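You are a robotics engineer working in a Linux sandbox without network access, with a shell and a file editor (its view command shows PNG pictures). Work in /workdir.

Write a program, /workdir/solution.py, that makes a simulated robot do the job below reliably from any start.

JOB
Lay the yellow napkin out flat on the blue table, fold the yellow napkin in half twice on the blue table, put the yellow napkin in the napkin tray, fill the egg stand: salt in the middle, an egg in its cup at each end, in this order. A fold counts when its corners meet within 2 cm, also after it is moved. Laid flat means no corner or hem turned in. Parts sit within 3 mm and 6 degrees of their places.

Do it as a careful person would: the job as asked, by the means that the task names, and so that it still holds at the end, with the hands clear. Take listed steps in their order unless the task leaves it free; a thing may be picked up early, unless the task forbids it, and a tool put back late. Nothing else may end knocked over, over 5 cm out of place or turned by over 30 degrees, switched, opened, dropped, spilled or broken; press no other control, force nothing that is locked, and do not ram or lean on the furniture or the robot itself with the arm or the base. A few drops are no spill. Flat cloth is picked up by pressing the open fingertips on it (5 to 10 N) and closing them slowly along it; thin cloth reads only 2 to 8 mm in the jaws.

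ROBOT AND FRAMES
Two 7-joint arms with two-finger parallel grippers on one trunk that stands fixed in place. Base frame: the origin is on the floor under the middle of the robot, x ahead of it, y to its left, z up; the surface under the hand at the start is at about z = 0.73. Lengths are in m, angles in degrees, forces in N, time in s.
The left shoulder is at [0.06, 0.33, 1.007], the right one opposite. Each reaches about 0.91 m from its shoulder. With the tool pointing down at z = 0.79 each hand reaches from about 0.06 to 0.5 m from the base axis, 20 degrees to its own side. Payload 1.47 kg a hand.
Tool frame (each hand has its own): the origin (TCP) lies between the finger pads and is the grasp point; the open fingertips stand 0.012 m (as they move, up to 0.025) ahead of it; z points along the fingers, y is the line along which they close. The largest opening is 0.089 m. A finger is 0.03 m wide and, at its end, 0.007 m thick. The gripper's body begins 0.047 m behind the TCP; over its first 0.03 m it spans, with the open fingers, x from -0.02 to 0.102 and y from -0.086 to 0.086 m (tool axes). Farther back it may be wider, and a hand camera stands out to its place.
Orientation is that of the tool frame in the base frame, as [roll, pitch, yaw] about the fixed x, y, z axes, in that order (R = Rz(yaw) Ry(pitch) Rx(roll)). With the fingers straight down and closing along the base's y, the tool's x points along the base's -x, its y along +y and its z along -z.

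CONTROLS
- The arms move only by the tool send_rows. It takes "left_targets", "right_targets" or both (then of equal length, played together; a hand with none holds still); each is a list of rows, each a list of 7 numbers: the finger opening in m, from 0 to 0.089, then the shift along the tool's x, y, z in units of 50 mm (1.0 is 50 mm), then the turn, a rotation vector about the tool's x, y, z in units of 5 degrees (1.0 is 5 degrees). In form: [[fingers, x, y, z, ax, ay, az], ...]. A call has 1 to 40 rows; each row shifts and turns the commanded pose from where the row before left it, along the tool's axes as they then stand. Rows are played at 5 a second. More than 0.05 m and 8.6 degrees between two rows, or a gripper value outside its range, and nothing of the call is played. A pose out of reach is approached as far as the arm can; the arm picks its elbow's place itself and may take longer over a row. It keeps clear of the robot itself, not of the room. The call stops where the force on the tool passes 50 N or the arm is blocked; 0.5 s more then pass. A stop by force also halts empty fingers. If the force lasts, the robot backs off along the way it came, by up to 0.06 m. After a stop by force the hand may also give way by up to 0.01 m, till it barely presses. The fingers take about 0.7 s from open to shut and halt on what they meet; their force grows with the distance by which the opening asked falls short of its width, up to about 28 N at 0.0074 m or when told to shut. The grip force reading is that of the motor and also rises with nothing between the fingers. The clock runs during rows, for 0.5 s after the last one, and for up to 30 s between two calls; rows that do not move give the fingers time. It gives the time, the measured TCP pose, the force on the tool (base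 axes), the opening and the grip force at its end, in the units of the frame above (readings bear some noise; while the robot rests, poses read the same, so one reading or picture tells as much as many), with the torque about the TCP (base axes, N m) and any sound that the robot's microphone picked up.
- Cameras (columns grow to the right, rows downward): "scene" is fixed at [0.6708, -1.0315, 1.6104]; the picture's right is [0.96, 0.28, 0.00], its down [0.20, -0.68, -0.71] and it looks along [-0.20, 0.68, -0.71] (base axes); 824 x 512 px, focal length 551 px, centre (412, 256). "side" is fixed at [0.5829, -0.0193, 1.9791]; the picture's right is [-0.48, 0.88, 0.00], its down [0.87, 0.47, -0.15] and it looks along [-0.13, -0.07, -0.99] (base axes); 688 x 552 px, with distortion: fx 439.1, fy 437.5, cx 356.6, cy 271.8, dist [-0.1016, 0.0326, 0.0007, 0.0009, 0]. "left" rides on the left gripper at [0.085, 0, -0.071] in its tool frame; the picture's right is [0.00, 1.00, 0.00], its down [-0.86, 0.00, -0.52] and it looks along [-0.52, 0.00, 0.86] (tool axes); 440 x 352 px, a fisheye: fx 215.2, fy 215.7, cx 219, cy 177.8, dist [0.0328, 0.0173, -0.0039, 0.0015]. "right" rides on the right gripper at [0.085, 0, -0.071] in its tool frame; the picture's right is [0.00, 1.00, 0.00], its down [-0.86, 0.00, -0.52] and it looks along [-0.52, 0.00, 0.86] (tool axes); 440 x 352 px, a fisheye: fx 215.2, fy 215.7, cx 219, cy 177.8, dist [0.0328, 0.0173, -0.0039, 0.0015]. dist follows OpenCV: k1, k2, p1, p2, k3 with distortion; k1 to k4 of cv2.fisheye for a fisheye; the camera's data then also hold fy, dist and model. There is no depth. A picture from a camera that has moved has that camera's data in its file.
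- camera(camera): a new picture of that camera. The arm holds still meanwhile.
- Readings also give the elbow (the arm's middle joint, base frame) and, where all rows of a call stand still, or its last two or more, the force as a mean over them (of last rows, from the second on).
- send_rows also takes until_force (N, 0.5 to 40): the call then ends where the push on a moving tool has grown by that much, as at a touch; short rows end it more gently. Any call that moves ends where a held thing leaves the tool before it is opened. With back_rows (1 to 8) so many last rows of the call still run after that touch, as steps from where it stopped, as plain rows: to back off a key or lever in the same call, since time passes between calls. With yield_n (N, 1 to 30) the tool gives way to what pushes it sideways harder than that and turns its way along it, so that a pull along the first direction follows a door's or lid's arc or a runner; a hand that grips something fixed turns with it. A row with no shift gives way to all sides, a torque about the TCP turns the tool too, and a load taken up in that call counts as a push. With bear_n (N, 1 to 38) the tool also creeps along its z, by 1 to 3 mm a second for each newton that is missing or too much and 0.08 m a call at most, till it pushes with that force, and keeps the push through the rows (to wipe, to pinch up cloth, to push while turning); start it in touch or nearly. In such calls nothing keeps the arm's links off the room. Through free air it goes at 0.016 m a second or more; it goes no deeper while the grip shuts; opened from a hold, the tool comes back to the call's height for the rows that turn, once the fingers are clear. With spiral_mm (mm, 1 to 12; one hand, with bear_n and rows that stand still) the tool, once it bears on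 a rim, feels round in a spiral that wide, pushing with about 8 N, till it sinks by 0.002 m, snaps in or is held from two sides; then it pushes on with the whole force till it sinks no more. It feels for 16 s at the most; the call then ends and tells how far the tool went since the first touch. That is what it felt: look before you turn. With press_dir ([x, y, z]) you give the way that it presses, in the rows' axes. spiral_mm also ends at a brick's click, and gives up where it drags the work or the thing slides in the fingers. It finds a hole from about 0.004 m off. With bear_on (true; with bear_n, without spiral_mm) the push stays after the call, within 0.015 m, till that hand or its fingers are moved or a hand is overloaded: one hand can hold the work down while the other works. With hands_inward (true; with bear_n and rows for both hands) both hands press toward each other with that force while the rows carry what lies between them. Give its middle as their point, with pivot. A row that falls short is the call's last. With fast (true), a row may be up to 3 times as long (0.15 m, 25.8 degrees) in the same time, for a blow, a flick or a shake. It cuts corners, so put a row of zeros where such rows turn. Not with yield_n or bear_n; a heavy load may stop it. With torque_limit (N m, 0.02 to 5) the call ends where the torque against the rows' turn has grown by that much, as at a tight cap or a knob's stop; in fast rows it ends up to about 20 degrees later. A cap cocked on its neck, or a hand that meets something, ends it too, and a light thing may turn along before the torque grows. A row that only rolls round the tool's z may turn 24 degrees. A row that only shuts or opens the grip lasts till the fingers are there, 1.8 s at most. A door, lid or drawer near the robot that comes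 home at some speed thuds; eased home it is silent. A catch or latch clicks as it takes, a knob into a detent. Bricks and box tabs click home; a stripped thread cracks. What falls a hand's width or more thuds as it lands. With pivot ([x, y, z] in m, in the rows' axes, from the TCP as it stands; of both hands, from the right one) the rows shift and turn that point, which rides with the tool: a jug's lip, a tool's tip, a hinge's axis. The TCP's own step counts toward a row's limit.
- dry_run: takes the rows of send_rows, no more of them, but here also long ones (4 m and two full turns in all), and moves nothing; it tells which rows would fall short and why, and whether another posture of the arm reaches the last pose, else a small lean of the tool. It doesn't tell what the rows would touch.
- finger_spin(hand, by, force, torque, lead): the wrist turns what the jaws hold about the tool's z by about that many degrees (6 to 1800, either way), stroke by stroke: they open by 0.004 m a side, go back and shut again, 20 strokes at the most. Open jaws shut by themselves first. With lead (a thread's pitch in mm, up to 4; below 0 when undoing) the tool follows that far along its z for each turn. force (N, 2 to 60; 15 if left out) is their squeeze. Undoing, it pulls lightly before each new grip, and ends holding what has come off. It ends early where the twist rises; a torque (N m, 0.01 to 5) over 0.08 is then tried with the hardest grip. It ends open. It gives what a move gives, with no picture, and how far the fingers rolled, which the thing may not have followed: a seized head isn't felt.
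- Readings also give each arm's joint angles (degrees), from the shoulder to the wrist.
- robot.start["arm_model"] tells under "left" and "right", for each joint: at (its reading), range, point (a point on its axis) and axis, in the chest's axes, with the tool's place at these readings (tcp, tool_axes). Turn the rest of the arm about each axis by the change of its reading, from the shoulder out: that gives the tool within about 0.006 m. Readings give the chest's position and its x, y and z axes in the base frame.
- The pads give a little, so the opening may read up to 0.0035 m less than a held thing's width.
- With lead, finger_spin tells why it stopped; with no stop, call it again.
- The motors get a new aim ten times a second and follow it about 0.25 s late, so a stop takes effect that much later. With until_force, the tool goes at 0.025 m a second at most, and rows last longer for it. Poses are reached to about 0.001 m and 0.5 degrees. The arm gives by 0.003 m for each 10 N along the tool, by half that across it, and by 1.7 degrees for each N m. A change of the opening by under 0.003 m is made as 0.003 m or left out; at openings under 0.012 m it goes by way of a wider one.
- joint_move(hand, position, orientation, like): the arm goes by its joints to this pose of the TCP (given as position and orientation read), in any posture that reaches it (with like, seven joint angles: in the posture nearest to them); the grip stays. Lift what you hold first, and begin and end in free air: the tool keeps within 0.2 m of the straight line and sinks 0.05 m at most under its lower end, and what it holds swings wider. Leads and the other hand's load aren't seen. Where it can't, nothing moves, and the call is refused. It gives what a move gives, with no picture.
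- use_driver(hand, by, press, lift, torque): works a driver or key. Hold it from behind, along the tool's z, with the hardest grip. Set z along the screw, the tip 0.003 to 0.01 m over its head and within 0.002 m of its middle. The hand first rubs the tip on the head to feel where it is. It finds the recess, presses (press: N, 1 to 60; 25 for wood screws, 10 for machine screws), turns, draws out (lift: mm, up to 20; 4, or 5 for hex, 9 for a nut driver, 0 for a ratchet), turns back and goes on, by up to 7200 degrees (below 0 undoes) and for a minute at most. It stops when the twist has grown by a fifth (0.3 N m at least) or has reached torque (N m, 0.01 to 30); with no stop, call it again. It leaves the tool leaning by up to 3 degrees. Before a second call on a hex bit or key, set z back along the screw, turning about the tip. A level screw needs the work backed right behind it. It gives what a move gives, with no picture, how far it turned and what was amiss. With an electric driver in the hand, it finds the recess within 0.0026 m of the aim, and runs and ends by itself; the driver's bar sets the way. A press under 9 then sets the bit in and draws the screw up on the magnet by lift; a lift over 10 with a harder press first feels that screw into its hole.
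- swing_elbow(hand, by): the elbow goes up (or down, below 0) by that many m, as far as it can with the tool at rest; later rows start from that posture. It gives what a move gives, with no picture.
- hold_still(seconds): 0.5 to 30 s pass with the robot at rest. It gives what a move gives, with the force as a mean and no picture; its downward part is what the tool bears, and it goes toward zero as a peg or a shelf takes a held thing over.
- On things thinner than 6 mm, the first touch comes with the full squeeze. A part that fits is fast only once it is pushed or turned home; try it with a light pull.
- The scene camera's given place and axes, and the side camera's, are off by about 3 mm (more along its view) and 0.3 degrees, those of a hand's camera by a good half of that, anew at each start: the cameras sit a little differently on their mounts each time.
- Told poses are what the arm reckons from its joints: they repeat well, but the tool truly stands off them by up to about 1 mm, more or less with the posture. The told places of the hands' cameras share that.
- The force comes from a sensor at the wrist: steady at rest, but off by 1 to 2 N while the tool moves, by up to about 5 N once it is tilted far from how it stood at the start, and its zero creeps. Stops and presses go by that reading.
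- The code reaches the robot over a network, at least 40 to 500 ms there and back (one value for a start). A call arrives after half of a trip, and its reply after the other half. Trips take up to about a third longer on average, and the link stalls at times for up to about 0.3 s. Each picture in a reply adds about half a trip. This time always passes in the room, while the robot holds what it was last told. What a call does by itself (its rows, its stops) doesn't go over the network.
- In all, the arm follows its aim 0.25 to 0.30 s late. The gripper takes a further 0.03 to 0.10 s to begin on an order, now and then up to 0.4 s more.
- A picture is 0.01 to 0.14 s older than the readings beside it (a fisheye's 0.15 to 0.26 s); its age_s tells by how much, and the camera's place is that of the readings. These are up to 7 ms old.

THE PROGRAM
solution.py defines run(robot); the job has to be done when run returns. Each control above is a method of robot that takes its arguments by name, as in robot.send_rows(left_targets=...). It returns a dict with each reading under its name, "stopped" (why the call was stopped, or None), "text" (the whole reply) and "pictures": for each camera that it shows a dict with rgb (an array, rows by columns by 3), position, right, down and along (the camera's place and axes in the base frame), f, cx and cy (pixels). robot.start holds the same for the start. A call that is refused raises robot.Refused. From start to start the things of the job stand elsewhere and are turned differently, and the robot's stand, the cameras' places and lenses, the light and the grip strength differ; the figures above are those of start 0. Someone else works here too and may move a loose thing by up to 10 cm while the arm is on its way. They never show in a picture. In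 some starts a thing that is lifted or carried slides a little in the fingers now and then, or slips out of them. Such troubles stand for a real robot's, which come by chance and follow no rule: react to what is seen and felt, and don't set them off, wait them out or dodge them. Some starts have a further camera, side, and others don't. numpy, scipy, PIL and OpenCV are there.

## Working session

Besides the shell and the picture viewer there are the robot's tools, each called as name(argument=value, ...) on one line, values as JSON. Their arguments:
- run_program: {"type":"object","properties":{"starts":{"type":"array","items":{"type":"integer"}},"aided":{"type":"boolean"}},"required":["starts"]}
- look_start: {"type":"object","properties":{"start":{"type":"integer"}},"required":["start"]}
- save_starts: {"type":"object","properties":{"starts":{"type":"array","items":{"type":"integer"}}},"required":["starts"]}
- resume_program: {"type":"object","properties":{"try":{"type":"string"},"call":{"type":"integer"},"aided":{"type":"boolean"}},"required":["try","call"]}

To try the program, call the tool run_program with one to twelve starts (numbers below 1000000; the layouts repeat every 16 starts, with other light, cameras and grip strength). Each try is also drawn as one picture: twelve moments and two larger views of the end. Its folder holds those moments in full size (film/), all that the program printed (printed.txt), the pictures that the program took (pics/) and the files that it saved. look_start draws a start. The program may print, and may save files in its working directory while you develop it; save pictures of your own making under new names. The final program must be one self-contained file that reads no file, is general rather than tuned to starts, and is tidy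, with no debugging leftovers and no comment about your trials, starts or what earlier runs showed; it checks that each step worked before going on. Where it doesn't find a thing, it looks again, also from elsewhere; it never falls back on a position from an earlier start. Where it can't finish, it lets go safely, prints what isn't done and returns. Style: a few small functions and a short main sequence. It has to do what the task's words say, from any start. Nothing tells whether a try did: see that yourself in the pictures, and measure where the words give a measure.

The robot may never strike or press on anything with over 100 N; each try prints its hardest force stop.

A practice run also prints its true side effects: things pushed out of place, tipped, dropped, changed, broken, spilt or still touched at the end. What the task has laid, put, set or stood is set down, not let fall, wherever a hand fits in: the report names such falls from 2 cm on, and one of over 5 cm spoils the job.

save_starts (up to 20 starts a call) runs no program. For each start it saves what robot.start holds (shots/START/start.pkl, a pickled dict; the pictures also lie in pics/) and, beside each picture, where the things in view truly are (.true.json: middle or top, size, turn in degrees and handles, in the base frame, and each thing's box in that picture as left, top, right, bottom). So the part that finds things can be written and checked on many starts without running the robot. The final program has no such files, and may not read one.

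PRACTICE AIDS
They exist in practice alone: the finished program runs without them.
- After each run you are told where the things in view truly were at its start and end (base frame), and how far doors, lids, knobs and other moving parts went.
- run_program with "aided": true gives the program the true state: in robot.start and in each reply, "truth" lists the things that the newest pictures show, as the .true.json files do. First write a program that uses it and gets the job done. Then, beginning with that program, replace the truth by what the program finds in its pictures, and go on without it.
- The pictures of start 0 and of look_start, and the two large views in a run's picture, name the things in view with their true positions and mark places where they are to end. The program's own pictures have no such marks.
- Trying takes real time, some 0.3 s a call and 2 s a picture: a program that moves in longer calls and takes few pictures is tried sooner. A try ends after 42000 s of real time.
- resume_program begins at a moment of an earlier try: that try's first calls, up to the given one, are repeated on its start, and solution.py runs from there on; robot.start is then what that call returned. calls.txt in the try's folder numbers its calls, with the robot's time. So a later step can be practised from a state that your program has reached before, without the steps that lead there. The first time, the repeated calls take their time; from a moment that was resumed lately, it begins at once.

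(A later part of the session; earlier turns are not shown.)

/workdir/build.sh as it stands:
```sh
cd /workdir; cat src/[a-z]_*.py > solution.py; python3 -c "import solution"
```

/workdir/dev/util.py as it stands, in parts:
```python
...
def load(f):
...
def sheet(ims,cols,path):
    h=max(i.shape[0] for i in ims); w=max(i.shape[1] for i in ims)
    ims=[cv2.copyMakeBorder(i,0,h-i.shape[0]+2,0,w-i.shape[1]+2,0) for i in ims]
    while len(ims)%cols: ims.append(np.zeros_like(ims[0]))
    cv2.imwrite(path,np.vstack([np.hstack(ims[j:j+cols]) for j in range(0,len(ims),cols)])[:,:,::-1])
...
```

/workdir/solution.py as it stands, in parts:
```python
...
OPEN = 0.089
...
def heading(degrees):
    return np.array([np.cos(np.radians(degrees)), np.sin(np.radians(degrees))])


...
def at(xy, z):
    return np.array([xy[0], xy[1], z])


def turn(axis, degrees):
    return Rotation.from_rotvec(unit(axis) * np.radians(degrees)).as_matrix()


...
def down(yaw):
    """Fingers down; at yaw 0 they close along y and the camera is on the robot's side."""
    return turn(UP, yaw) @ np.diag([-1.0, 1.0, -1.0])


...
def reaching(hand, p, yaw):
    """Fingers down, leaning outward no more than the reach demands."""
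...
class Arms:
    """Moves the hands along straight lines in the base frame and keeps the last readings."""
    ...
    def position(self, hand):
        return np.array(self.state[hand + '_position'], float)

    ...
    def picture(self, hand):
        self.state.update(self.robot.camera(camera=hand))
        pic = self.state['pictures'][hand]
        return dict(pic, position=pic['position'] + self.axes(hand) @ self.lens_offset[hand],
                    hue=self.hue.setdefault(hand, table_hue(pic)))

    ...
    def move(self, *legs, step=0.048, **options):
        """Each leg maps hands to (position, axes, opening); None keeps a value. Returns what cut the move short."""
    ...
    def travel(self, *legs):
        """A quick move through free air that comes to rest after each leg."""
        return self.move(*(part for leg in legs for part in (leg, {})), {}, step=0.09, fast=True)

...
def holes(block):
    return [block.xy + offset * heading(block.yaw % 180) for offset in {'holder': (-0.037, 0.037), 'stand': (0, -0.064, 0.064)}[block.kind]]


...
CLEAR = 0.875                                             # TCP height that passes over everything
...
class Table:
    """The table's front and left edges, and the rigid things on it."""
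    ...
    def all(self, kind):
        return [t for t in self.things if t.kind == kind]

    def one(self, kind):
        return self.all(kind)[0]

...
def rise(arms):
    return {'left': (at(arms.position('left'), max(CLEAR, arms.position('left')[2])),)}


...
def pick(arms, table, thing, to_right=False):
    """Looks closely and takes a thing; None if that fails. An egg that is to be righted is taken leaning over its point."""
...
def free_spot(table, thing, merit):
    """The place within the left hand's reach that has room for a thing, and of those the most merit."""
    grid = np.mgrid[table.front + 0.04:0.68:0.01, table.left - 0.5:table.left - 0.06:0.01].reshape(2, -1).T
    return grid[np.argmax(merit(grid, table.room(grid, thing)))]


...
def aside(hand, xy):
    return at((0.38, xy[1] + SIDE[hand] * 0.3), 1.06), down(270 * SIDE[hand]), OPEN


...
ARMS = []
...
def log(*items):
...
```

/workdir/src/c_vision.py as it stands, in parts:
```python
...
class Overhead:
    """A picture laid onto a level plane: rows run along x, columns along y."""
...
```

```bash
cd /workdir; cat dev/util.py dev/fake.py dev/render.py dev/t_stand.py dev/t_things.py dev/naps.py mont.py
```

```text
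import json,cv2,numpy as np,glob,pickle
def load(f):
    d=json.load(open(f[:-4]+'.json'))
    d={k:(np.array(v) if isinstance(v,list) else v) for k,v in d.items()}
    d['rgb']=cv2.imread(f)[:,:,::-1].copy()
    if f.endswith(('left.png','right.png')):
        import os,sys; sys.path.insert(0,'/workdir'); import solution
        first=sorted(glob.glob(os.path.dirname(f)+'/*_'+f.split('_')[-1]))[:2][-1]
        d['hue']=solution.table_hue(dict(rgb=cv2.imread(first)[:,:,::-1]))
    return d
def truth(i):
    out={}
    for f in glob.glob(f'/workdir/shots/{i}/pics/*.true.json'):
        for o in json.load(open(f))['things']:
            out[(o['name'],tuple(o.get('centre',o.get('top'))))]=o
    return list(out.values())
def sheet(ims,cols,path):
    h=max(i.shape[0] for i in ims); w=max(i.shape[1] for i in ims)
    ims=[cv2.copyMakeBorder(i,0,h-i.shape[0]+2,0,w-i.shape[1]+2,0) for i in ims]
    while len(ims)%cols: ims.append(np.zeros_like(ims[0]))
    cv2.imwrite(path,np.vstack([np.hstack(ims[j:j+cols]) for j in range(0,len(ims),cols)])[:,:,::-1])
def project(pic,pts):
    v=np.asarray(pts,float)-pic['position']
    x,y,z=v@pic['right'],v@pic['down'],v@pic['along']
    r=np.maximum(np.hypot(x,y),1e-9)
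    k=pic.get('dist',[0]*5)
    if pic.get('model')=='fisheye':
        t=np.arctan2(r,z); s=t*np.polyval([k[3],k[2],k[1],k[0],1],t*t)/r
    else:
        z=np.maximum(z,1e-6); s=np.polyval([k[1],k[0],1],(r/z)**2)/z
    return np.stack([pic['cx']+pic['f']*s*x,pic['cy']+pic.get('fy',pic['f'])*s*y],-1)
def overhead(pic,x0,x1,y0,y1,z=.73,res=.001):
    X,Y=np.meshgrid(np.arange(x1,x0,-res),np.arange(y1,y0,-res),indexing='ij')
    uv=project(pic,np.stack([X,Y,np.full_like(X,z)],-1)).astype(np.float32)
    return cv2.remap(pic['rgb'],uv[...,0]-.5,uv[...,1]-.5,cv2.INTER_CUBIC)
def centre(i):
    T=truth(i)
    for o in T:
        if o['name']=='blue table': return o['top'][0],o['top'][1]
    o=[o for o in T if o['name']=='egg stand'][0]['centre']; return o[0]-.014,o[1]-.335
"""kinematic stand-in for syntax checks; napkin views come from a list of pictures"""
import numpy as np,pickle,sys
from scipy.spatial.transform import Rotation as R
from util import truth,load
class Fake:
    class Refused(Exception): pass
    def __init__(s,i,pics=None):
        s.start=pickle.load(open(f'/workdir/shots/{i}/start.pkl','rb')); s.start['truth']=truth(i); s.r=dict(s.start); s.pics=pics or []
    def play(s,k,r):
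        n=0; f=3 if k.get('fast') else 1
        for h in('left','right'):
            rows=k.get(h+'_targets')
            if not rows: continue
            assert len(rows)<=40; n=len(rows)
            p=np.array(r[h+'_position']); A=R.from_euler('xyz',r[h+'_orientation'],degrees=True)
            for w in rows:
                assert np.linalg.norm(w[1:4])<=f*1.0001 and np.linalg.norm(w[4:])*5<=f*8.6 and 0<=w[0]<=.089,w
                p=p+A.apply(np.array(w[1:4])*.05); A=A*R.from_rotvec(np.array(w[4:])*5,degrees=True)
            r[h+'_position']=p.tolist(); r[h+'_orientation']=A.as_euler('xyz',degrees=True).tolist(); r[h+'_width']=max(.002,w[0])
        r['time']+=.2*n+.6
    def send_rows(s,**k):
        s.play(k,s.r); return dict(s.r)
    def dry_run(s,**k):
        s.play(dict(k,fast=True),dict(s.r)); return dict(text='every row is in reach')
    def camera(s,camera):
        s.r['time']+=.4
        napkin=camera=='right' and s.pics and abs(s.r['right_position'][2]-1.079)<.003
        r=dict(s.r); r['pictures']={camera:s.pics.pop(0) if napkin else dict(s.start['pictures'][camera])}; return r
"""crude renderer of rigid things for the fake robot's hand cameras"""
import numpy as np,cv2
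import solution as S
COL={'stand':(70,45,32),'holder':(150,145,120),'tray':(110,72,36),'egg':(205,150,110),'cup':(35,60,130),'salt':(200,200,195)}
def render(pic,things,front,left):
    im=np.zeros((352*2,440*2,3),np.uint8); im[:]=(200,140,100)
    def fill(pts,c,hull=True):
        uv=(S.project(pic,pts)+.5)*2-.5
        uv=np.round(uv*8).astype(np.int32)
        cv2.fillPoly(im,[cv2.convexHull(uv) if hull else uv],c,cv2.LINE_AA,3)
    ring=S.resample(S.box((front+.281,left-.51),(.562,1.02),0),200)
    fill(np.c_[ring,np.full(200,.73)],(125,150,170),False)
    for t in sorted(things,key=lambda t:t.foot+t.body()[:,2].max()):
        b=t.body()
        if t.kind in S.BLOCKS:
            r=S.resample(S.box(t.xy,S.BLOCKS[t.kind],t.yaw),60); b=np.r_[np.c_[r,np.full(60,.73)],np.c_[r,np.full(60,b[:,2].max())]]
        fill(b,COL[t.kind])
    return cv2.resize(im,(440,352),interpolation=cv2.INTER_AREA)
"""flow test of pick/put/fill_stand against a kinematic world"""
import sys,os,time
sys.path[:0]=['/workdir','/workdir/dev']
os.makedirs('/tmp/fk',exist_ok=True); os.chdir('/tmp/fk'); os.system('rm -f /tmp/fk/*')
import numpy as np, solution as S
from scipy.spatial.transform import Rotation as R
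from fake import Fake
from util import truth,centre
from render import render
KIND={'egg cup':'cup','boiled egg':'egg','salt shaker':'salt','pulp egg holder':'holder','napkin tray':'tray'}
class World(Fake):
    def __init__(s,i):
        super().__init__(i); xt,yt=centre(i); s.front,s.left=xt-.281,yt+.51; s.held=None
        s.T=[S.Thing('stand',(xt+.014,yt+.335),90)]+[S.Thing(KIND[o['name']],o['centre'][:2],o.get('yaw',0),.734 if o['name']=='boiled egg' and o['foot_top_z'][0]>.732 else .73,o.get('tilt',0)>45) for o in truth(i) if o['name'] in KIND and 'centre' in o]
        if not any(t.kind=='tray' for t in s.T): s.T.append(S.Thing('tray',(xt-.05,yt-.35),0))
    def pose(s,h): return np.array(s.r[h+'_position']),R.from_euler('xyz',s.r[h+'_orientation'],degrees=True).as_matrix()
    def send_rows(s,**k):
        rows=k.get('left_targets')
        if rows and not k.get('right_targets'):
            for w in rows:
                s.play(dict(k,left_targets=[w]),s.r); s.r['time']-=.6; p,A=s.pose('left')
                if s.held:
                    t,off,ax=s.held
                    if w[0]>2*S.RADIUS[t.kind]:
                        wa=p+A@off; z=(A@ax)[:,2]; t.lying=z[2]<.5; t.xy=wa[:2]; t.yaw=S.bearing(z) if t.lying else 0
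                        t.foot=.73 if t.lying else wa[2]-S.WAIST[t.kind]+.012
                        print('let go',t.kind,t.xy.round(4),round(t.foot,4),z.round(2)); s.held=None; s.T.append(t)
                else:
                    for t in s.T:
                        if t.kind in S.RADIUS and np.linalg.norm(t.waist()-p-A[:,2]*.014)<.012 and w[0]<2*S.RADIUS[t.kind]:
                            s.held=(t,A.T@(t.waist()-p),A.T@t.axes()); s.T.remove(t); break
            s.r['time']+=.6
        else: s.play(k,s.r)
        s.r['left_grasp_force']=8. if s.held else 0.
        if s.held: s.r['left_width']=2*S.RADIUS[s.held[0].kind]
        return dict(s.r)
    def camera(s,camera):
        p,A=s.pose(camera); pic=dict(s.start['pictures'][camera]); a=np.radians(31.2)
        pic.update(position=p+A@[.085,0,-.071],right=A[:,1],down=A@[-np.cos(a),0,-np.sin(a)],along=A@[-np.sin(a),0,np.cos(a)])
        pic['rgb']=render(dict(pic,position=pic['position']+A@[.002,-.001,0]),s.T,s.front,s.left)
        return dict(s.r,pictures={camera:pic})
w=World(int(sys.argv[1])); t=time.time()
try: S.run(w)
finally: print(time.time()-t,'stand',w.T[0].xy); os.system("cut -c1-170 log.txt | grep -v seen | tail -%s"%(sys.argv[2] if len(sys.argv)>2 else 30))
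import sys,glob,time
from util import load,sheet,truth,centre
import numpy as np,cv2
exec(''.join(open(f'/workdir/src/{n}.py').read() for n in ('a_head','b_arms','c_vision','d_things')))
NAME={'cup':'egg cup','egg':'boiled egg','salt':'salt shaker','holder':'pulp egg holder','stand':'egg stand','tray':'tray'}
def paint(pic,v,found):
    im=np.ascontiguousarray(cv2.remap(pic['rgb'],v.uv,None,cv2.INTER_CUBIC))
    for t in found:
        cv2.polylines(im,[np.round((v.silhouette(t.body())-v.origin)/v.cell*8).astype(np.int32)[:,::-1]],True,(255,0,0) if t.kind!='salt' else (0,255,0),1,cv2.LINE_AA,3)
    return im[::-1,::-1]
def report(i,found):
    T=truth(i); xt,yt=centre(i); T.append(dict(name='egg stand',centre=[xt+.014,yt+.335],yaw=90)); s=''
    for t in found:
        o=min((o for o in T if o['name']==NAME[t.kind]),key=lambda o:np.linalg.norm(np.array(o.get('centre',o.get('top'))[:2])-t.xy))
        e=(t.xy-o.get('centre',o.get('top'))[:2])*1000
        s+=f" {t.kind[:2]}{'L%.0f'%(t.yaw%360) if t.lying else ''}({e[0]:.0f},{e[1]:.0f}"+(f",{(t.yaw-o['yaw']+45)%90-45:.0f}d" if t.kind in BLOCKS else '')+f")m{t.match:.1f}"
    return s
if __name__=='__main__':
    ims=[]
    for i in range(16):
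        xt,yt=centre(i)
        fs=glob.glob(f'../runs/004_start{i}/pics/002_left.png')
        e=table_edges(load(fs[0]))-[xt-.281,yt+.51] if fs else np.zeros(2)
        t0=time.time()
        pic=load(f'../shots/{i}/pics/000_left.png'); v=Overhead(pic,(xt-.08,yt+.28),.28)
        ok=(v.xy[...,0]>xt-.281-.01)&(v.xy[...,1]<yt+.51)
        f=find(v,['stand','holder','egg','egg','cup','cup','salt'],ok)
        ims.append(cv2.resize(paint(pic,v,f),(420,420)))
        pic=load(f'../shots/{i}/pics/000_right.png'); v=Overhead(pic,(xt-.03,yt-.25),.3)
        f+=find(v,['tray'],(v.xy[...,0]>xt-.2)&(v.xy[...,1]>yt-.42))
        print(i,np.round(e*1000),report(i,f),f'{time.time()-t0:.1f}s')
    sheet(ims,4,'../v/m.jpg')
"""one row of napkin views per run folder, labelled with the action that followed"""
import sys,glob,cv2,numpy as np,re
size=int(sys.argv[1]); rows=[]
for d in sys.argv[2:]:
    lines=open(d+'/log.txt').read().split('\n'); ims=[]
    for k,l in enumerate(lines):
        m=re.search(r' view (\d+)',l)
        if not m: continue
        nxt=[]
        for x in lines[k+1:]:
            if ' view ' in x: break
            w=x.split()
            if len(w)>1 and w[1].isupper(): nxt.append(w[1][:5]+(w[2] if w[1]=='HEM' else ''))
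        im=cv2.resize(cv2.imread(f'{d}/nap_{int(m[1]):02d}.png'),(size,size),interpolation=cv2.INTER_AREA)
        cv2.putText(im,d.split('start')[1]+' '+' '.join(nxt[:3]),(2,14),0,.48,(0,0,160),1,cv2.LINE_AA); ims.append(im)
    rows.append(ims)
n=min(max(map(len,rows)),1980//size)
out=[]
for r in rows:
    for j in range(0,len(r),n):
        part=r[j:j+n]; out.append(np.hstack(part+[np.zeros((size,size,3),np.uint8)]*(n-len(part))))
cv2.imwrite('/workdir/v/m.jpg',np.vstack(out))
import sys,cv2,numpy as np,glob,os
# usage: mont.py out cols width files...
out,cols,w=sys.argv[1],int(sys.argv[2]),int(sys.argv[3])
ims=[]
for f in sys.argv[4:]:
    im=cv2.imread(f); s=w/im.shape[1]
    im=cv2.resize(im,None,fx=s,fy=s,interpolation=cv2.INTER_CUBIC if s>1 else cv2.INTER_AREA)
    cv2.putText(im,os.path.basename(f)[:-4],(4,16),0,.55,(0,0,255),2); ims.append(im)
h=max(i.shape[0] for i in ims)
ims=[cv2.copyMakeBorder(i,0,h-i.shape[0],0,w-i.shape[1],0) for i in ims]
while len(ims)%cols: ims.append(np.zeros_like(ims[0]))
cv2.imwrite(out,np.vstack([np.hstack(ims[j:j+cols]) for j in range(0,len(ims),cols)]),[cv2.IMWRITE_JPEG_QUALITY,90] if out.endswith('jpg') else [])
```

```bash
cd /workdir; cp -r src bak/008; cp src/z_main.py dev/z_stand.py
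cat > src/z_main.py <<'EOF'


def shot(arms, tag, xy, z, yaw):
    arms.travel({'left': (at(xy + heading(yaw) * 0.085, z), reaching('left', at(xy + heading(yaw) * 0.085, z), yaw), OPEN)})
    arms.move({'left': (), 'rows': 1})
    pic = arms.picture('left')
    import pickle
    SHOTS.append(dict(tag=tag, xy=xy, z=z, yaw=yaw, pic=pic, truth=arms.state.get('truth'), tcp=arms.position('left'), axes=arms.axes('left')))
    pickle.dump(SHOTS, open('shots.pkl', 'wb'))


SHOTS = []


def run(robot):
    arms = Arms(robot)
    ARMS.append(arms)
    try:
        table = Table(arms)
        arms.travel({'right': aside('right', (0, table.left - 0.4))})
        stand = table.one('stand')
        for k, hole in enumerate(holes(stand)):
            for yaw in (180, 90, 270) if k == 0 else (180,):
                shot(arms, 'hole', hole, 0.85, yaw)
        for t in [table.one('salt'), *table.all('cup'), *table.all('egg')]:
            for yaw in (90, 270) if t.kind == 'salt' and t.xy[1] < table.left - 0.17 else (270 if t.xy[1] > table.left - 0.2 else 90,):
                shot(arms, t.kind, t.xy, 0.85, yaw)
        for t in [table.one('salt'), table.one('cup')]:
            hold = pick(arms, table, t)
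            if hold:
                spot = free_spot(table, t, lambda xy, room: np.minimum(room, 0.09) - 0.1 * np.linalg.norm(xy - (0.5, 0.0), axis=1))
                axes = down(180) @ turn((0, 1, 0), 55)
                arms.move(rise(arms), {'left': (at(spot, CLEAR), down(180))}, {'left': (None, axes)}, {'left': (at(spot, 0.80),)})
                arms.move({'left': (at(spot, 0.765),)}, step=0.005, until_force=4)
                log('tilted', arms.position('left'), arms.axes('left')[:, 2], arms.axes('left')[:, 0])
                arms.move({'left': (None, None, OPEN)}, {'rows': 3}, {'left': (at(spot, CLEAR),)}, {'left': (None, down(180))})
                shot(arms, 'lying' + t.kind, spot, 0.95, 180)
                T = arms.state['truth']
                T = T['things'] if isinstance(T, dict) else T
                o = min((o for o in T if o['name'] == {'cup': 'egg cup', 'salt': 'salt shaker'}[t.kind]), key=lambda o: np.linalg.norm(o['centre'][:2] - spot))
                log(o)
                t.xy = np.array(o['centre'][:2])
                shot(arms, 'lying' + t.kind, t.xy, 0.85, 180)
    except Exception:
        import traceback
        log(*traceback.format_exc().split('\n')[-6:])
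EOF
sh build.sh; python3 - <<'EOF'
import sys; sys.path.insert(0,'/workdir')
import solution as S, numpy as np
a=S.down(180)@S.turn((0,1,0),55); print(a[:,2],a[:,0])
a=S.down(180)@S.turn((0,1,0),-55); print(a[:,2],a[:,0])
a=S.down(0)@S.turn((0,1,0),55); print(a[:,2],a[:,0])
EOF
python3 dev/t_stand.py 0 8
```

```text
[ 8.19152044e-01 -1.00317193e-16 -5.73576436e-01] [ 5.73576436e-01 -7.02428547e-17  8.19152044e-01]
[-8.19152044e-01  1.00317193e-16 -5.73576436e-01] [ 5.73576436e-01 -7.02428547e-17 -8.19152044e-01]
[-0.81915204  0.         -0.57357644] [-0.57357644  0.          0.81915204]
  51.8 picked salt 0.031 8.000 [0.0, 0.0, 0.008]
  59.6 tilted [0.564, -0.066, 0.765] [0.8192, -0.0, -0.5736] [0.5736, -0.0, 0.8192]
  65.6 {'name': 'salt shaker', 'centre': [0.361, -0.059, 0.76], 'size': [0.031, 0.031, 0.061], 'yaw': 162.0, 'tilt': 0, 'foot_top_z': [0.73, 0.791], 'box': [148, 84, 173,
  76.2 picked cup 0.050 8.000 [0.0, 0.0, 0.008]
  84.0 tilted [0.464, -0.036, 0.765] [0.8192, -0.0, -0.5736] [0.5736, -0.0, 0.8192]
  90.0 {'name': 'egg cup', 'centre': [0.442, -0.053, 0.753], 'size': [0.052, 0.05, 0.047], 'yaw': 177.0, 'tilt': 0, 'foot_top_z': [0.73, 0.777], 'box': [153, 123, 182, 15
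let go salt [ 0.5768 -0.065 ] 0.7329 [-0.82  0.    0.57]
let go cup [ 0.4727 -0.035 ] 0.7288 [-0.82  0.    0.57]
3.3451590538024902 stand [0.565 0.12 ]
```

run_program(starts=[1,5,6,16,23], aided=true)

```text
start 1: the program ran to its end; ended at 114 s after 73 calls; force stops 0; side effects: none; picture: runs/009_start1/film.png
truly, at the start (base frame, m): yellow napkin middle [0.66, -0.182, 0.751], its own corners [[0.703, -0.204, 0.731], [0.646, -0.265, 0.731], [0.611, -0.209, 0.768], [0.715, -0.07, 0.731]], 21% lying open; blue table top [0.651, -0.165, 0.73], turned -90.0 degrees; tray top [0.56, -0.497, 0.736], turned -75.0 degrees; egg cup middle [0.543, 0.257, 0.753], turned 40.0 degrees; boiled egg middle [0.379, 0.292, 0.75], turned -137.0 degrees; egg cup middle [0.585, 0.114, 0.753], turned -8.0 degrees; boiled egg middle [0.453, 0.145, 0.762], turned -89.0 degrees; salt shaker middle [0.634, 0.031, 0.76], turned 63.0 degrees; pulp egg holder middle [0.453, 0.182, 0.74], turned -89.0 degrees; egg stand middle [0.665, 0.17, 0.74], turned -90.0 degrees
truly, at the end (base frame, m): yellow napkin middle [0.66, -0.182, 0.751], its own corners [[0.703, -0.204, 0.731], [0.646, -0.265, 0.731], [0.611, -0.209, 0.768], [0.715, -0.07, 0.731]], 21% lying open; blue table top [0.651, -0.165, 0.73], turned -90.0 degrees; tray top [0.56, -0.497, 0.736], turned -75.0 degrees; egg cup middle [0.419, -0.039, 0.752], turned 97.0 degrees; boiled egg middle [0.379, 0.292, 0.75], turned -137.0 degrees; egg cup middle [0.585, 0.114, 0.753], turned -8.0 degrees; boiled egg middle [0.453, 0.145, 0.762], turned -89.0 degrees; salt shaker middle [0.509, 0.003, 0.746], turned 90.0 degrees; pulp egg holder middle [0.453, 0.182, 0.74], turned -89.0 degrees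; napkin tray middle [0.56, -0.497, 0.744], turned -75.0 degrees; egg stand middle [0.665, 0.17, 0.74], turned -90.0 degrees
truly, parts that move: terrace window handle turns from 0 (shut) to 90 (open) degrees: 0 at the start, 0 to 0 on the way, 0 at the end; radio tuning knob turns from 0 (shut) to 270 (open) degrees: 0 at the start, 0 to 0 on the way, 0 at the end; radio volume knob turns from 0 (shut) to 270 (open) degrees: 0 at the start, 0 to 0 on the way, 0 at the end; coaster drawer slides from 0 (shut) to 328 (open) mm: 0 at the start, 0 to 0 on the way, 0 at the end

start 5: the program ran to its end; ended at 106 s after 73 calls; force stops 0; side effects: none; picture: runs/009_start5/film.png
truly, at the start (base frame, m): yellow napkin middle [0.441, -0.096, 0.751], its own corners [[0.516, -0.093, 0.731], [0.486, -0.186, 0.731], [0.426, -0.164, 0.731], [0.433, 0.031, 0.731]], 21% lying open; blue table top [0.551, -0.115, 0.73], turned -90.0 degrees; tray top [0.452, -0.367, 0.736], turned -117.0 degrees; egg cup middle [0.428, 0.334, 0.753], turned -98.0 degrees; boiled egg middle [0.327, 0.326, 0.758], turned 25.0 degrees; egg cup middle [0.352, 0.102, 0.753], turned 173.0 degrees; boiled egg middle [0.328, 0.242, 0.75], turned -71.0 degrees; salt shaker middle [0.49, 0.053, 0.76], turned 147.0 degrees; pulp egg holder middle [0.419, 0.221, 0.74], turned -97.0 degrees; egg stand middle [0.565, 0.22, 0.74], turned -90.0 degrees; napkin tray middle [0.452, -0.367, 0.744], turned -117.0 degrees
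truly, at the end (base frame, m): yellow napkin middle [0.439, -0.097, 0.745], its own corners [[0.516, -0.093, 0.731], [0.487, -0.186, 0.731], [0.411, -0.172, 0.731], [0.433, 0.031, 0.731]], 21% lying open; blue table top [0.551, -0.115, 0.73], turned -90.0 degrees; tray top [0.452, -0.367, 0.736], turned -117.0 degrees; egg cup middle [0.428, 0.334, 0.753], turned -98.0 degrees; boiled egg middle [0.327, 0.326, 0.758], turned 25.0 degrees; egg cup middle [0.439, -0.05, 0.754], turned -89.0 degrees; boiled egg middle [0.328, 0.242, 0.75], turned -71.0 degrees; salt shaker middle [0.509, 0.002, 0.746], turned -91.0 degrees; pulp egg holder middle [0.419, 0.221, 0.74], turned -97.0 degrees; napkin tray middle [0.452, -0.367, 0.744], turned -117.0 degrees; egg stand middle [0.565, 0.22, 0.74], turned -90.0 degrees
truly, parts that move: terrace window handle turns from 0 (shut) to 90 (open) degrees: 0 at the start, 0 to 0 on the way, 0 at the end; radio tuning knob turns from 0 (shut) to 270 (open) degrees: 0 at the start, 0 to 0 on the way, 0 at the end; radio volume knob turns from 0 (shut) to 270 (open) degrees: 0 at the start, 0 to 0 on the way, 0 at the end; coaster drawer slides from 0 (shut) to 328 (open) mm: 0 at the start, 0 to 0 on the way, 0 at the end

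start 6: the program ran to its end; ended at 113 s after 73 calls; force stops 0; side effects: none; picture: runs/009_start6/film.png
truly, at the start (base frame, m): yellow napkin middle [0.556, -0.181, 0.75], its own corners [[0.624, -0.173, 0.731], [0.601, -0.263, 0.732], [0.532, -0.254, 0.731], [0.546, -0.066, 0.731]], 20% lying open; blue table top [0.651, -0.165, 0.73], turned -90.0 degrees; tray top [0.561, -0.405, 0.736], turned -103.0 degrees; egg cup middle [0.574, 0.233, 0.753], turned 139.0 degrees; boiled egg middle [0.41, 0.282, 0.758], turned 96.0 degrees; egg cup middle [0.478, -0.049, 0.753], turned -149.0 degrees; boiled egg middle [0.414, 0.047, 0.758], turned 69.0 degrees; salt shaker middle [0.477, 0.06, 0.76], turned 47.0 degrees; pulp egg holder middle [0.45, 0.17, 0.74], turned -90.0 degrees; egg stand middle [0.665, 0.17, 0.74], turned -90.0 degrees; napkin tray middle [0.561, -0.405, 0.744], turned -103.0 degrees
truly, at the end (base frame, m): yellow napkin middle [0.556, -0.181, 0.75], its own corners [[0.624, -0.173, 0.731], [0.601, -0.263, 0.732], [0.532, -0.254, 0.731], [0.546, -0.067, 0.731]], 20% lying open; blue table top [0.651, -0.165, 0.73], turned -90.0 degrees; tray top [0.561, -0.405, 0.736], turned -103.0 degrees; egg cup middle [0.574, 0.233, 0.753], turned 139.0 degrees; boiled egg middle [0.41, 0.282, 0.758], turned 96.0 degrees; egg cup middle [0.497, -0.043, 0.752], turned -84.0 degrees; boiled egg middle [0.414, 0.047, 0.758], turned 69.0 degrees; salt shaker middle [0.56, 0.037, 0.746], turned -91.0 degrees; pulp egg holder middle [0.45, 0.17, 0.74], turned -90.0 degrees; egg stand middle [0.665, 0.17, 0.74], turned -90.0 degrees; napkin tray middle [0.561, -0.405, 0.744], turned -103.0 degrees
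truly, parts that move: terrace window handle turns from 0 (shut) to 90 (open) degrees: 0 at the start, 0 to 0 on the way, 0 at the end; radio tuning knob turns from 0 (shut) to 270 (open) degrees: 0 at the start, 0 to 0 on the way, 0 at the end; radio volume knob turns from 0 (shut) to 270 (open) degrees: 0 at the start, 0 to 0 on the way, 0 at the end; coaster drawer slides from 0 (shut) to 328 (open) mm: 0 at the start, 0 to 0 on the way, 0 at the end

start 16: the program ran to its end; ended at 125 s after 73 calls; force stops 0; side effects: none; picture: runs/009_start16/film.png
truly, at the start (base frame, m): yellow napkin middle [0.49, -0.239, 0.754], its own corners [[0.557, -0.243, 0.731], [0.499, -0.328, 0.733], [0.45, -0.306, 0.731], [0.51, -0.154, 0.731]], 19% lying open; blue table top [0.551, -0.215, 0.73], turned -90.0 degrees; tray top [0.43, -0.536, 0.736], turned -84.0 degrees; egg cup middle [0.474, 0.206, 0.753], turned -118.0 degrees; boiled egg middle [0.346, 0.148, 0.762], turned -98.0 degrees; egg cup middle [0.442, -0.053, 0.753], turned 177.0 degrees; boiled egg middle [0.454, 0.088, 0.758], turned -89.0 degrees; salt shaker middle [0.361, -0.059, 0.76], turned 162.0 degrees; egg stand middle [0.565, 0.12, 0.74], turned -90.0 degrees; napkin tray middle [0.43, -0.536, 0.744], turned -84.0 degrees; pulp egg holder middle [0.341, 0.111, 0.74], turned -98.0 degrees
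truly, at the end (base frame, m): yellow napkin middle [0.49, -0.239, 0.754], its own corners [[0.557, -0.243, 0.731], [0.499, -0.328, 0.733], [0.45, -0.306, 0.731], [0.51, -0.154, 0.731]], 19% lying open; blue table top [0.551, -0.215, 0.73], turned -90.0 degrees; tray top [0.43, -0.536, 0.736], turned -84.0 degrees; egg cup middle [0.474, 0.206, 0.753], turned -118.0 degrees; boiled egg middle [0.346, 0.148, 0.762], turned -98.0 degrees; egg cup middle [0.468, -0.028, 0.752], turned -91.0 degrees; boiled egg middle [0.454, 0.088, 0.758], turned -89.0 degrees; salt shaker middle [0.567, -0.07, 0.746], turned -89.0 degrees; pulp egg holder middle [0.341, 0.111, 0.74], turned -98.0 degrees; egg stand middle [0.565, 0.12, 0.74], turned -90.0 degrees; napkin tray middle [0.43, -0.536, 0.744], turned -84.0 degrees
truly, parts that move: radio tuning knob turns from 0 (shut) to 270 (open) degrees: 0 at the start, 0 to 0 on the way, 0 at the end; radio volume knob turns from 0 (shut) to 270 (open) degrees: 0 at the start, 0 to 0 on the way, 0 at the end; coaster drawer slides from 0 (shut) to 328 (open) mm: 0 at the start, 0 to 0 on the way, 0 at the end; terrace window handle turns from 0 (shut) to 90 (open) degrees: 0 at the start, 0 to 0 on the way, 0 at the end

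start 23: the program ran to its end; ended at 103 s after 70 calls; force stops 0; side effects: none; picture: runs/009_start23/film.png
truly, at the start (base frame, m): yellow napkin middle [0.61, -0.187, 0.752], its own corners [[0.663, -0.22, 0.731], [0.6, -0.284, 0.731], [0.578, -0.205, 0.731], [0.649, -0.074, 0.731]], 19% lying open; blue table top [0.651, -0.165, 0.73], turned -90.0 degrees; tray top [0.678, -0.481, 0.736], turned -117.0 degrees; egg cup middle [0.484, 0.292, 0.753], turned 33.0 degrees; boiled egg middle [0.376, 0.256, 0.758], turned -129.0 degrees; egg cup middle [0.562, 0.012, 0.753], turned -1.0 degrees; boiled egg middle [0.43, 0.025, 0.758], turned 55.0 degrees; salt shaker middle [0.579, 0.207, 0.76], turned 4.0 degrees; pulp egg holder middle [0.45, 0.17, 0.74], turned -90.0 degrees; napkin tray middle [0.678, -0.481, 0.744], turned -117.0 degrees; egg stand middle [0.665, 0.17, 0.74], turned -90.0 degrees
truly, at the end (base frame, m): yellow napkin middle [0.61, -0.187, 0.752], its own corners [[0.663, -0.22, 0.731], [0.6, -0.284, 0.731], [0.578, -0.205, 0.731], [0.649, -0.074, 0.731]], 19% lying open; blue table top [0.651, -0.165, 0.73], turned -90.0 degrees; tray top [0.678, -0.481, 0.736], turned -117.0 degrees; egg cup middle [0.484, 0.292, 0.753], turned 33.0 degrees; boiled egg middle [0.376, 0.256, 0.758], turned -129.0 degrees; egg cup middle [0.553, 0.032, 0.752], turned 90.0 degrees; boiled egg middle [0.429, 0.025, 0.758], turned 55.0 degrees; salt shaker middle [0.491, -0.076, 0.746], turned 89.0 degrees; pulp egg holder middle [0.45, 0.17, 0.74], turned -90.0 degrees; egg stand middle [0.665, 0.17, 0.74], turned -90.0 degrees
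truly, parts that move: terrace window handle turns from 0 (shut) to 90 (open) degrees: 0 at the start, 0 to 0 on the way, 0 at the end; radio tuning knob turns from 0 (shut) to 270 (open) degrees: 0 at the start, 0 to 0 on the way, 0 at the end; radio volume knob turns from 0 (shut) to 270 (open) degrees: 0 at the start, 0 to 0 on the way, 0 at the end; coaster drawer slides from 0 (shut) to 328 (open) mm: 0 at the start, 0 to 0 on the way, 0 at the end
```

```bash
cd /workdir
cat > dev/t_top.py <<'EOF'
import sys,pickle,glob
sys.path[:0]=['/workdir','/workdir/dev']
import numpy as np,cv2,solution as S
from util import sheet
def shots():
    for d in sorted(glob.glob('/workdir/runs/009_*')):
        for s in pickle.load(open(d+'/shots.pkl','rb')):
            s['start']=d.split('start')[1]; T=s['truth']; s['T']=T['things'] if isinstance(T,dict) else T
            yield s
if __name__=='__main__':
    ims=[]; row=[]
    for s in shots():
        z={'hole':.75,'salt':.77,'cup':.777,'egg':.755,'lyingsalt':.7455,'lyingcup':.752}[s['tag']]
        if s['z']>.9 or (s['tag']=='hole' and s['yaw']!=180) or (s['tag']=='salt' and row and row[-1]=='salt'): continue
        row.append(s['tag'])
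        v=S.Overhead(s['pic'],s['xy'],.045,z,cell=.0005)
        im=np.ascontiguousarray(cv2.remap(s['pic']['rgb'],v.uv,None,cv2.INTER_CUBIC)[::-1,::-1])
        if s['tag']=='hole': im=np.clip(im*2.2,0,255).astype(np.uint8)
        ims.append(im)
    sheet(ims,10,'/workdir/v/m.jpg')
EOF
python3 dev/t_top.py; grep -h "name" runs/009_*/log.txt | cut -c1-200
```

```text
  81.2 {'name': 'salt shaker', 'centre': [0.509, 0.003, 0.746], 'size': [0.031, 0.031, 0.061], 'yaw': 90.0, 'tilt': 90, 'foot_top_z': [0.725, 0.766]}
 110.7 {'name': 'egg cup', 'centre': [0.419, -0.039, 0.752], 'size': [0.052, 0.05, 0.047], 'yaw': 97.0, 'tilt': 80, 'foot_top_z': [0.713, 0.791]}
  88.1 {'name': 'salt shaker', 'centre': [0.567, -0.07, 0.746], 'size': [0.031, 0.031, 0.061], 'yaw': -89.0, 'tilt': 90, 'foot_top_z': [0.725, 0.766]}
 121.0 {'name': 'egg cup', 'centre': [0.468, -0.028, 0.752], 'size': [0.052, 0.05, 0.047], 'yaw': -91.0, 'tilt': 80, 'foot_top_z': [0.724, 0.781]}
  73.0 {'name': 'salt shaker', 'centre': [0.491, -0.076, 0.746], 'size': [0.031, 0.031, 0.061], 'yaw': 89.0, 'tilt': 90, 'foot_top_z': [0.726, 0.765]}
  99.9 {'name': 'egg cup', 'centre': [0.553, 0.032, 0.752], 'size': [0.052, 0.05, 0.047], 'yaw': 90.0, 'tilt': 80, 'foot_top_z': [0.713, 0.791]}
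  74.8 {'name': 'salt shaker', 'centre': [0.509, 0.002, 0.746], 'size': [0.031, 0.031, 0.061], 'yaw': -91.0, 'tilt': 90, 'foot_top_z': [0.726, 0.765]}
 103.4 {'name': 'egg cup', 'centre': [0.439, -0.05, 0.754], 'size': [0.052, 0.05, 0.047], 'yaw': -89.0, 'tilt': 80, 'foot_top_z': [0.725, 0.783]}
  80.2 {'name': 'salt shaker', 'centre': [0.56, 0.037, 0.746], 'size': [0.031, 0.031, 0.061], 'yaw': -91.0, 'tilt': 90, 'foot_top_z': [0.727, 0.764]}
 109.9 {'name': 'egg cup', 'centre': [0.497, -0.043, 0.752], 'size': [0.052, 0.05, 0.047], 'yaw': -84.0, 'tilt': 80, 'foot_top_z': [0.713, 0.791]}
```

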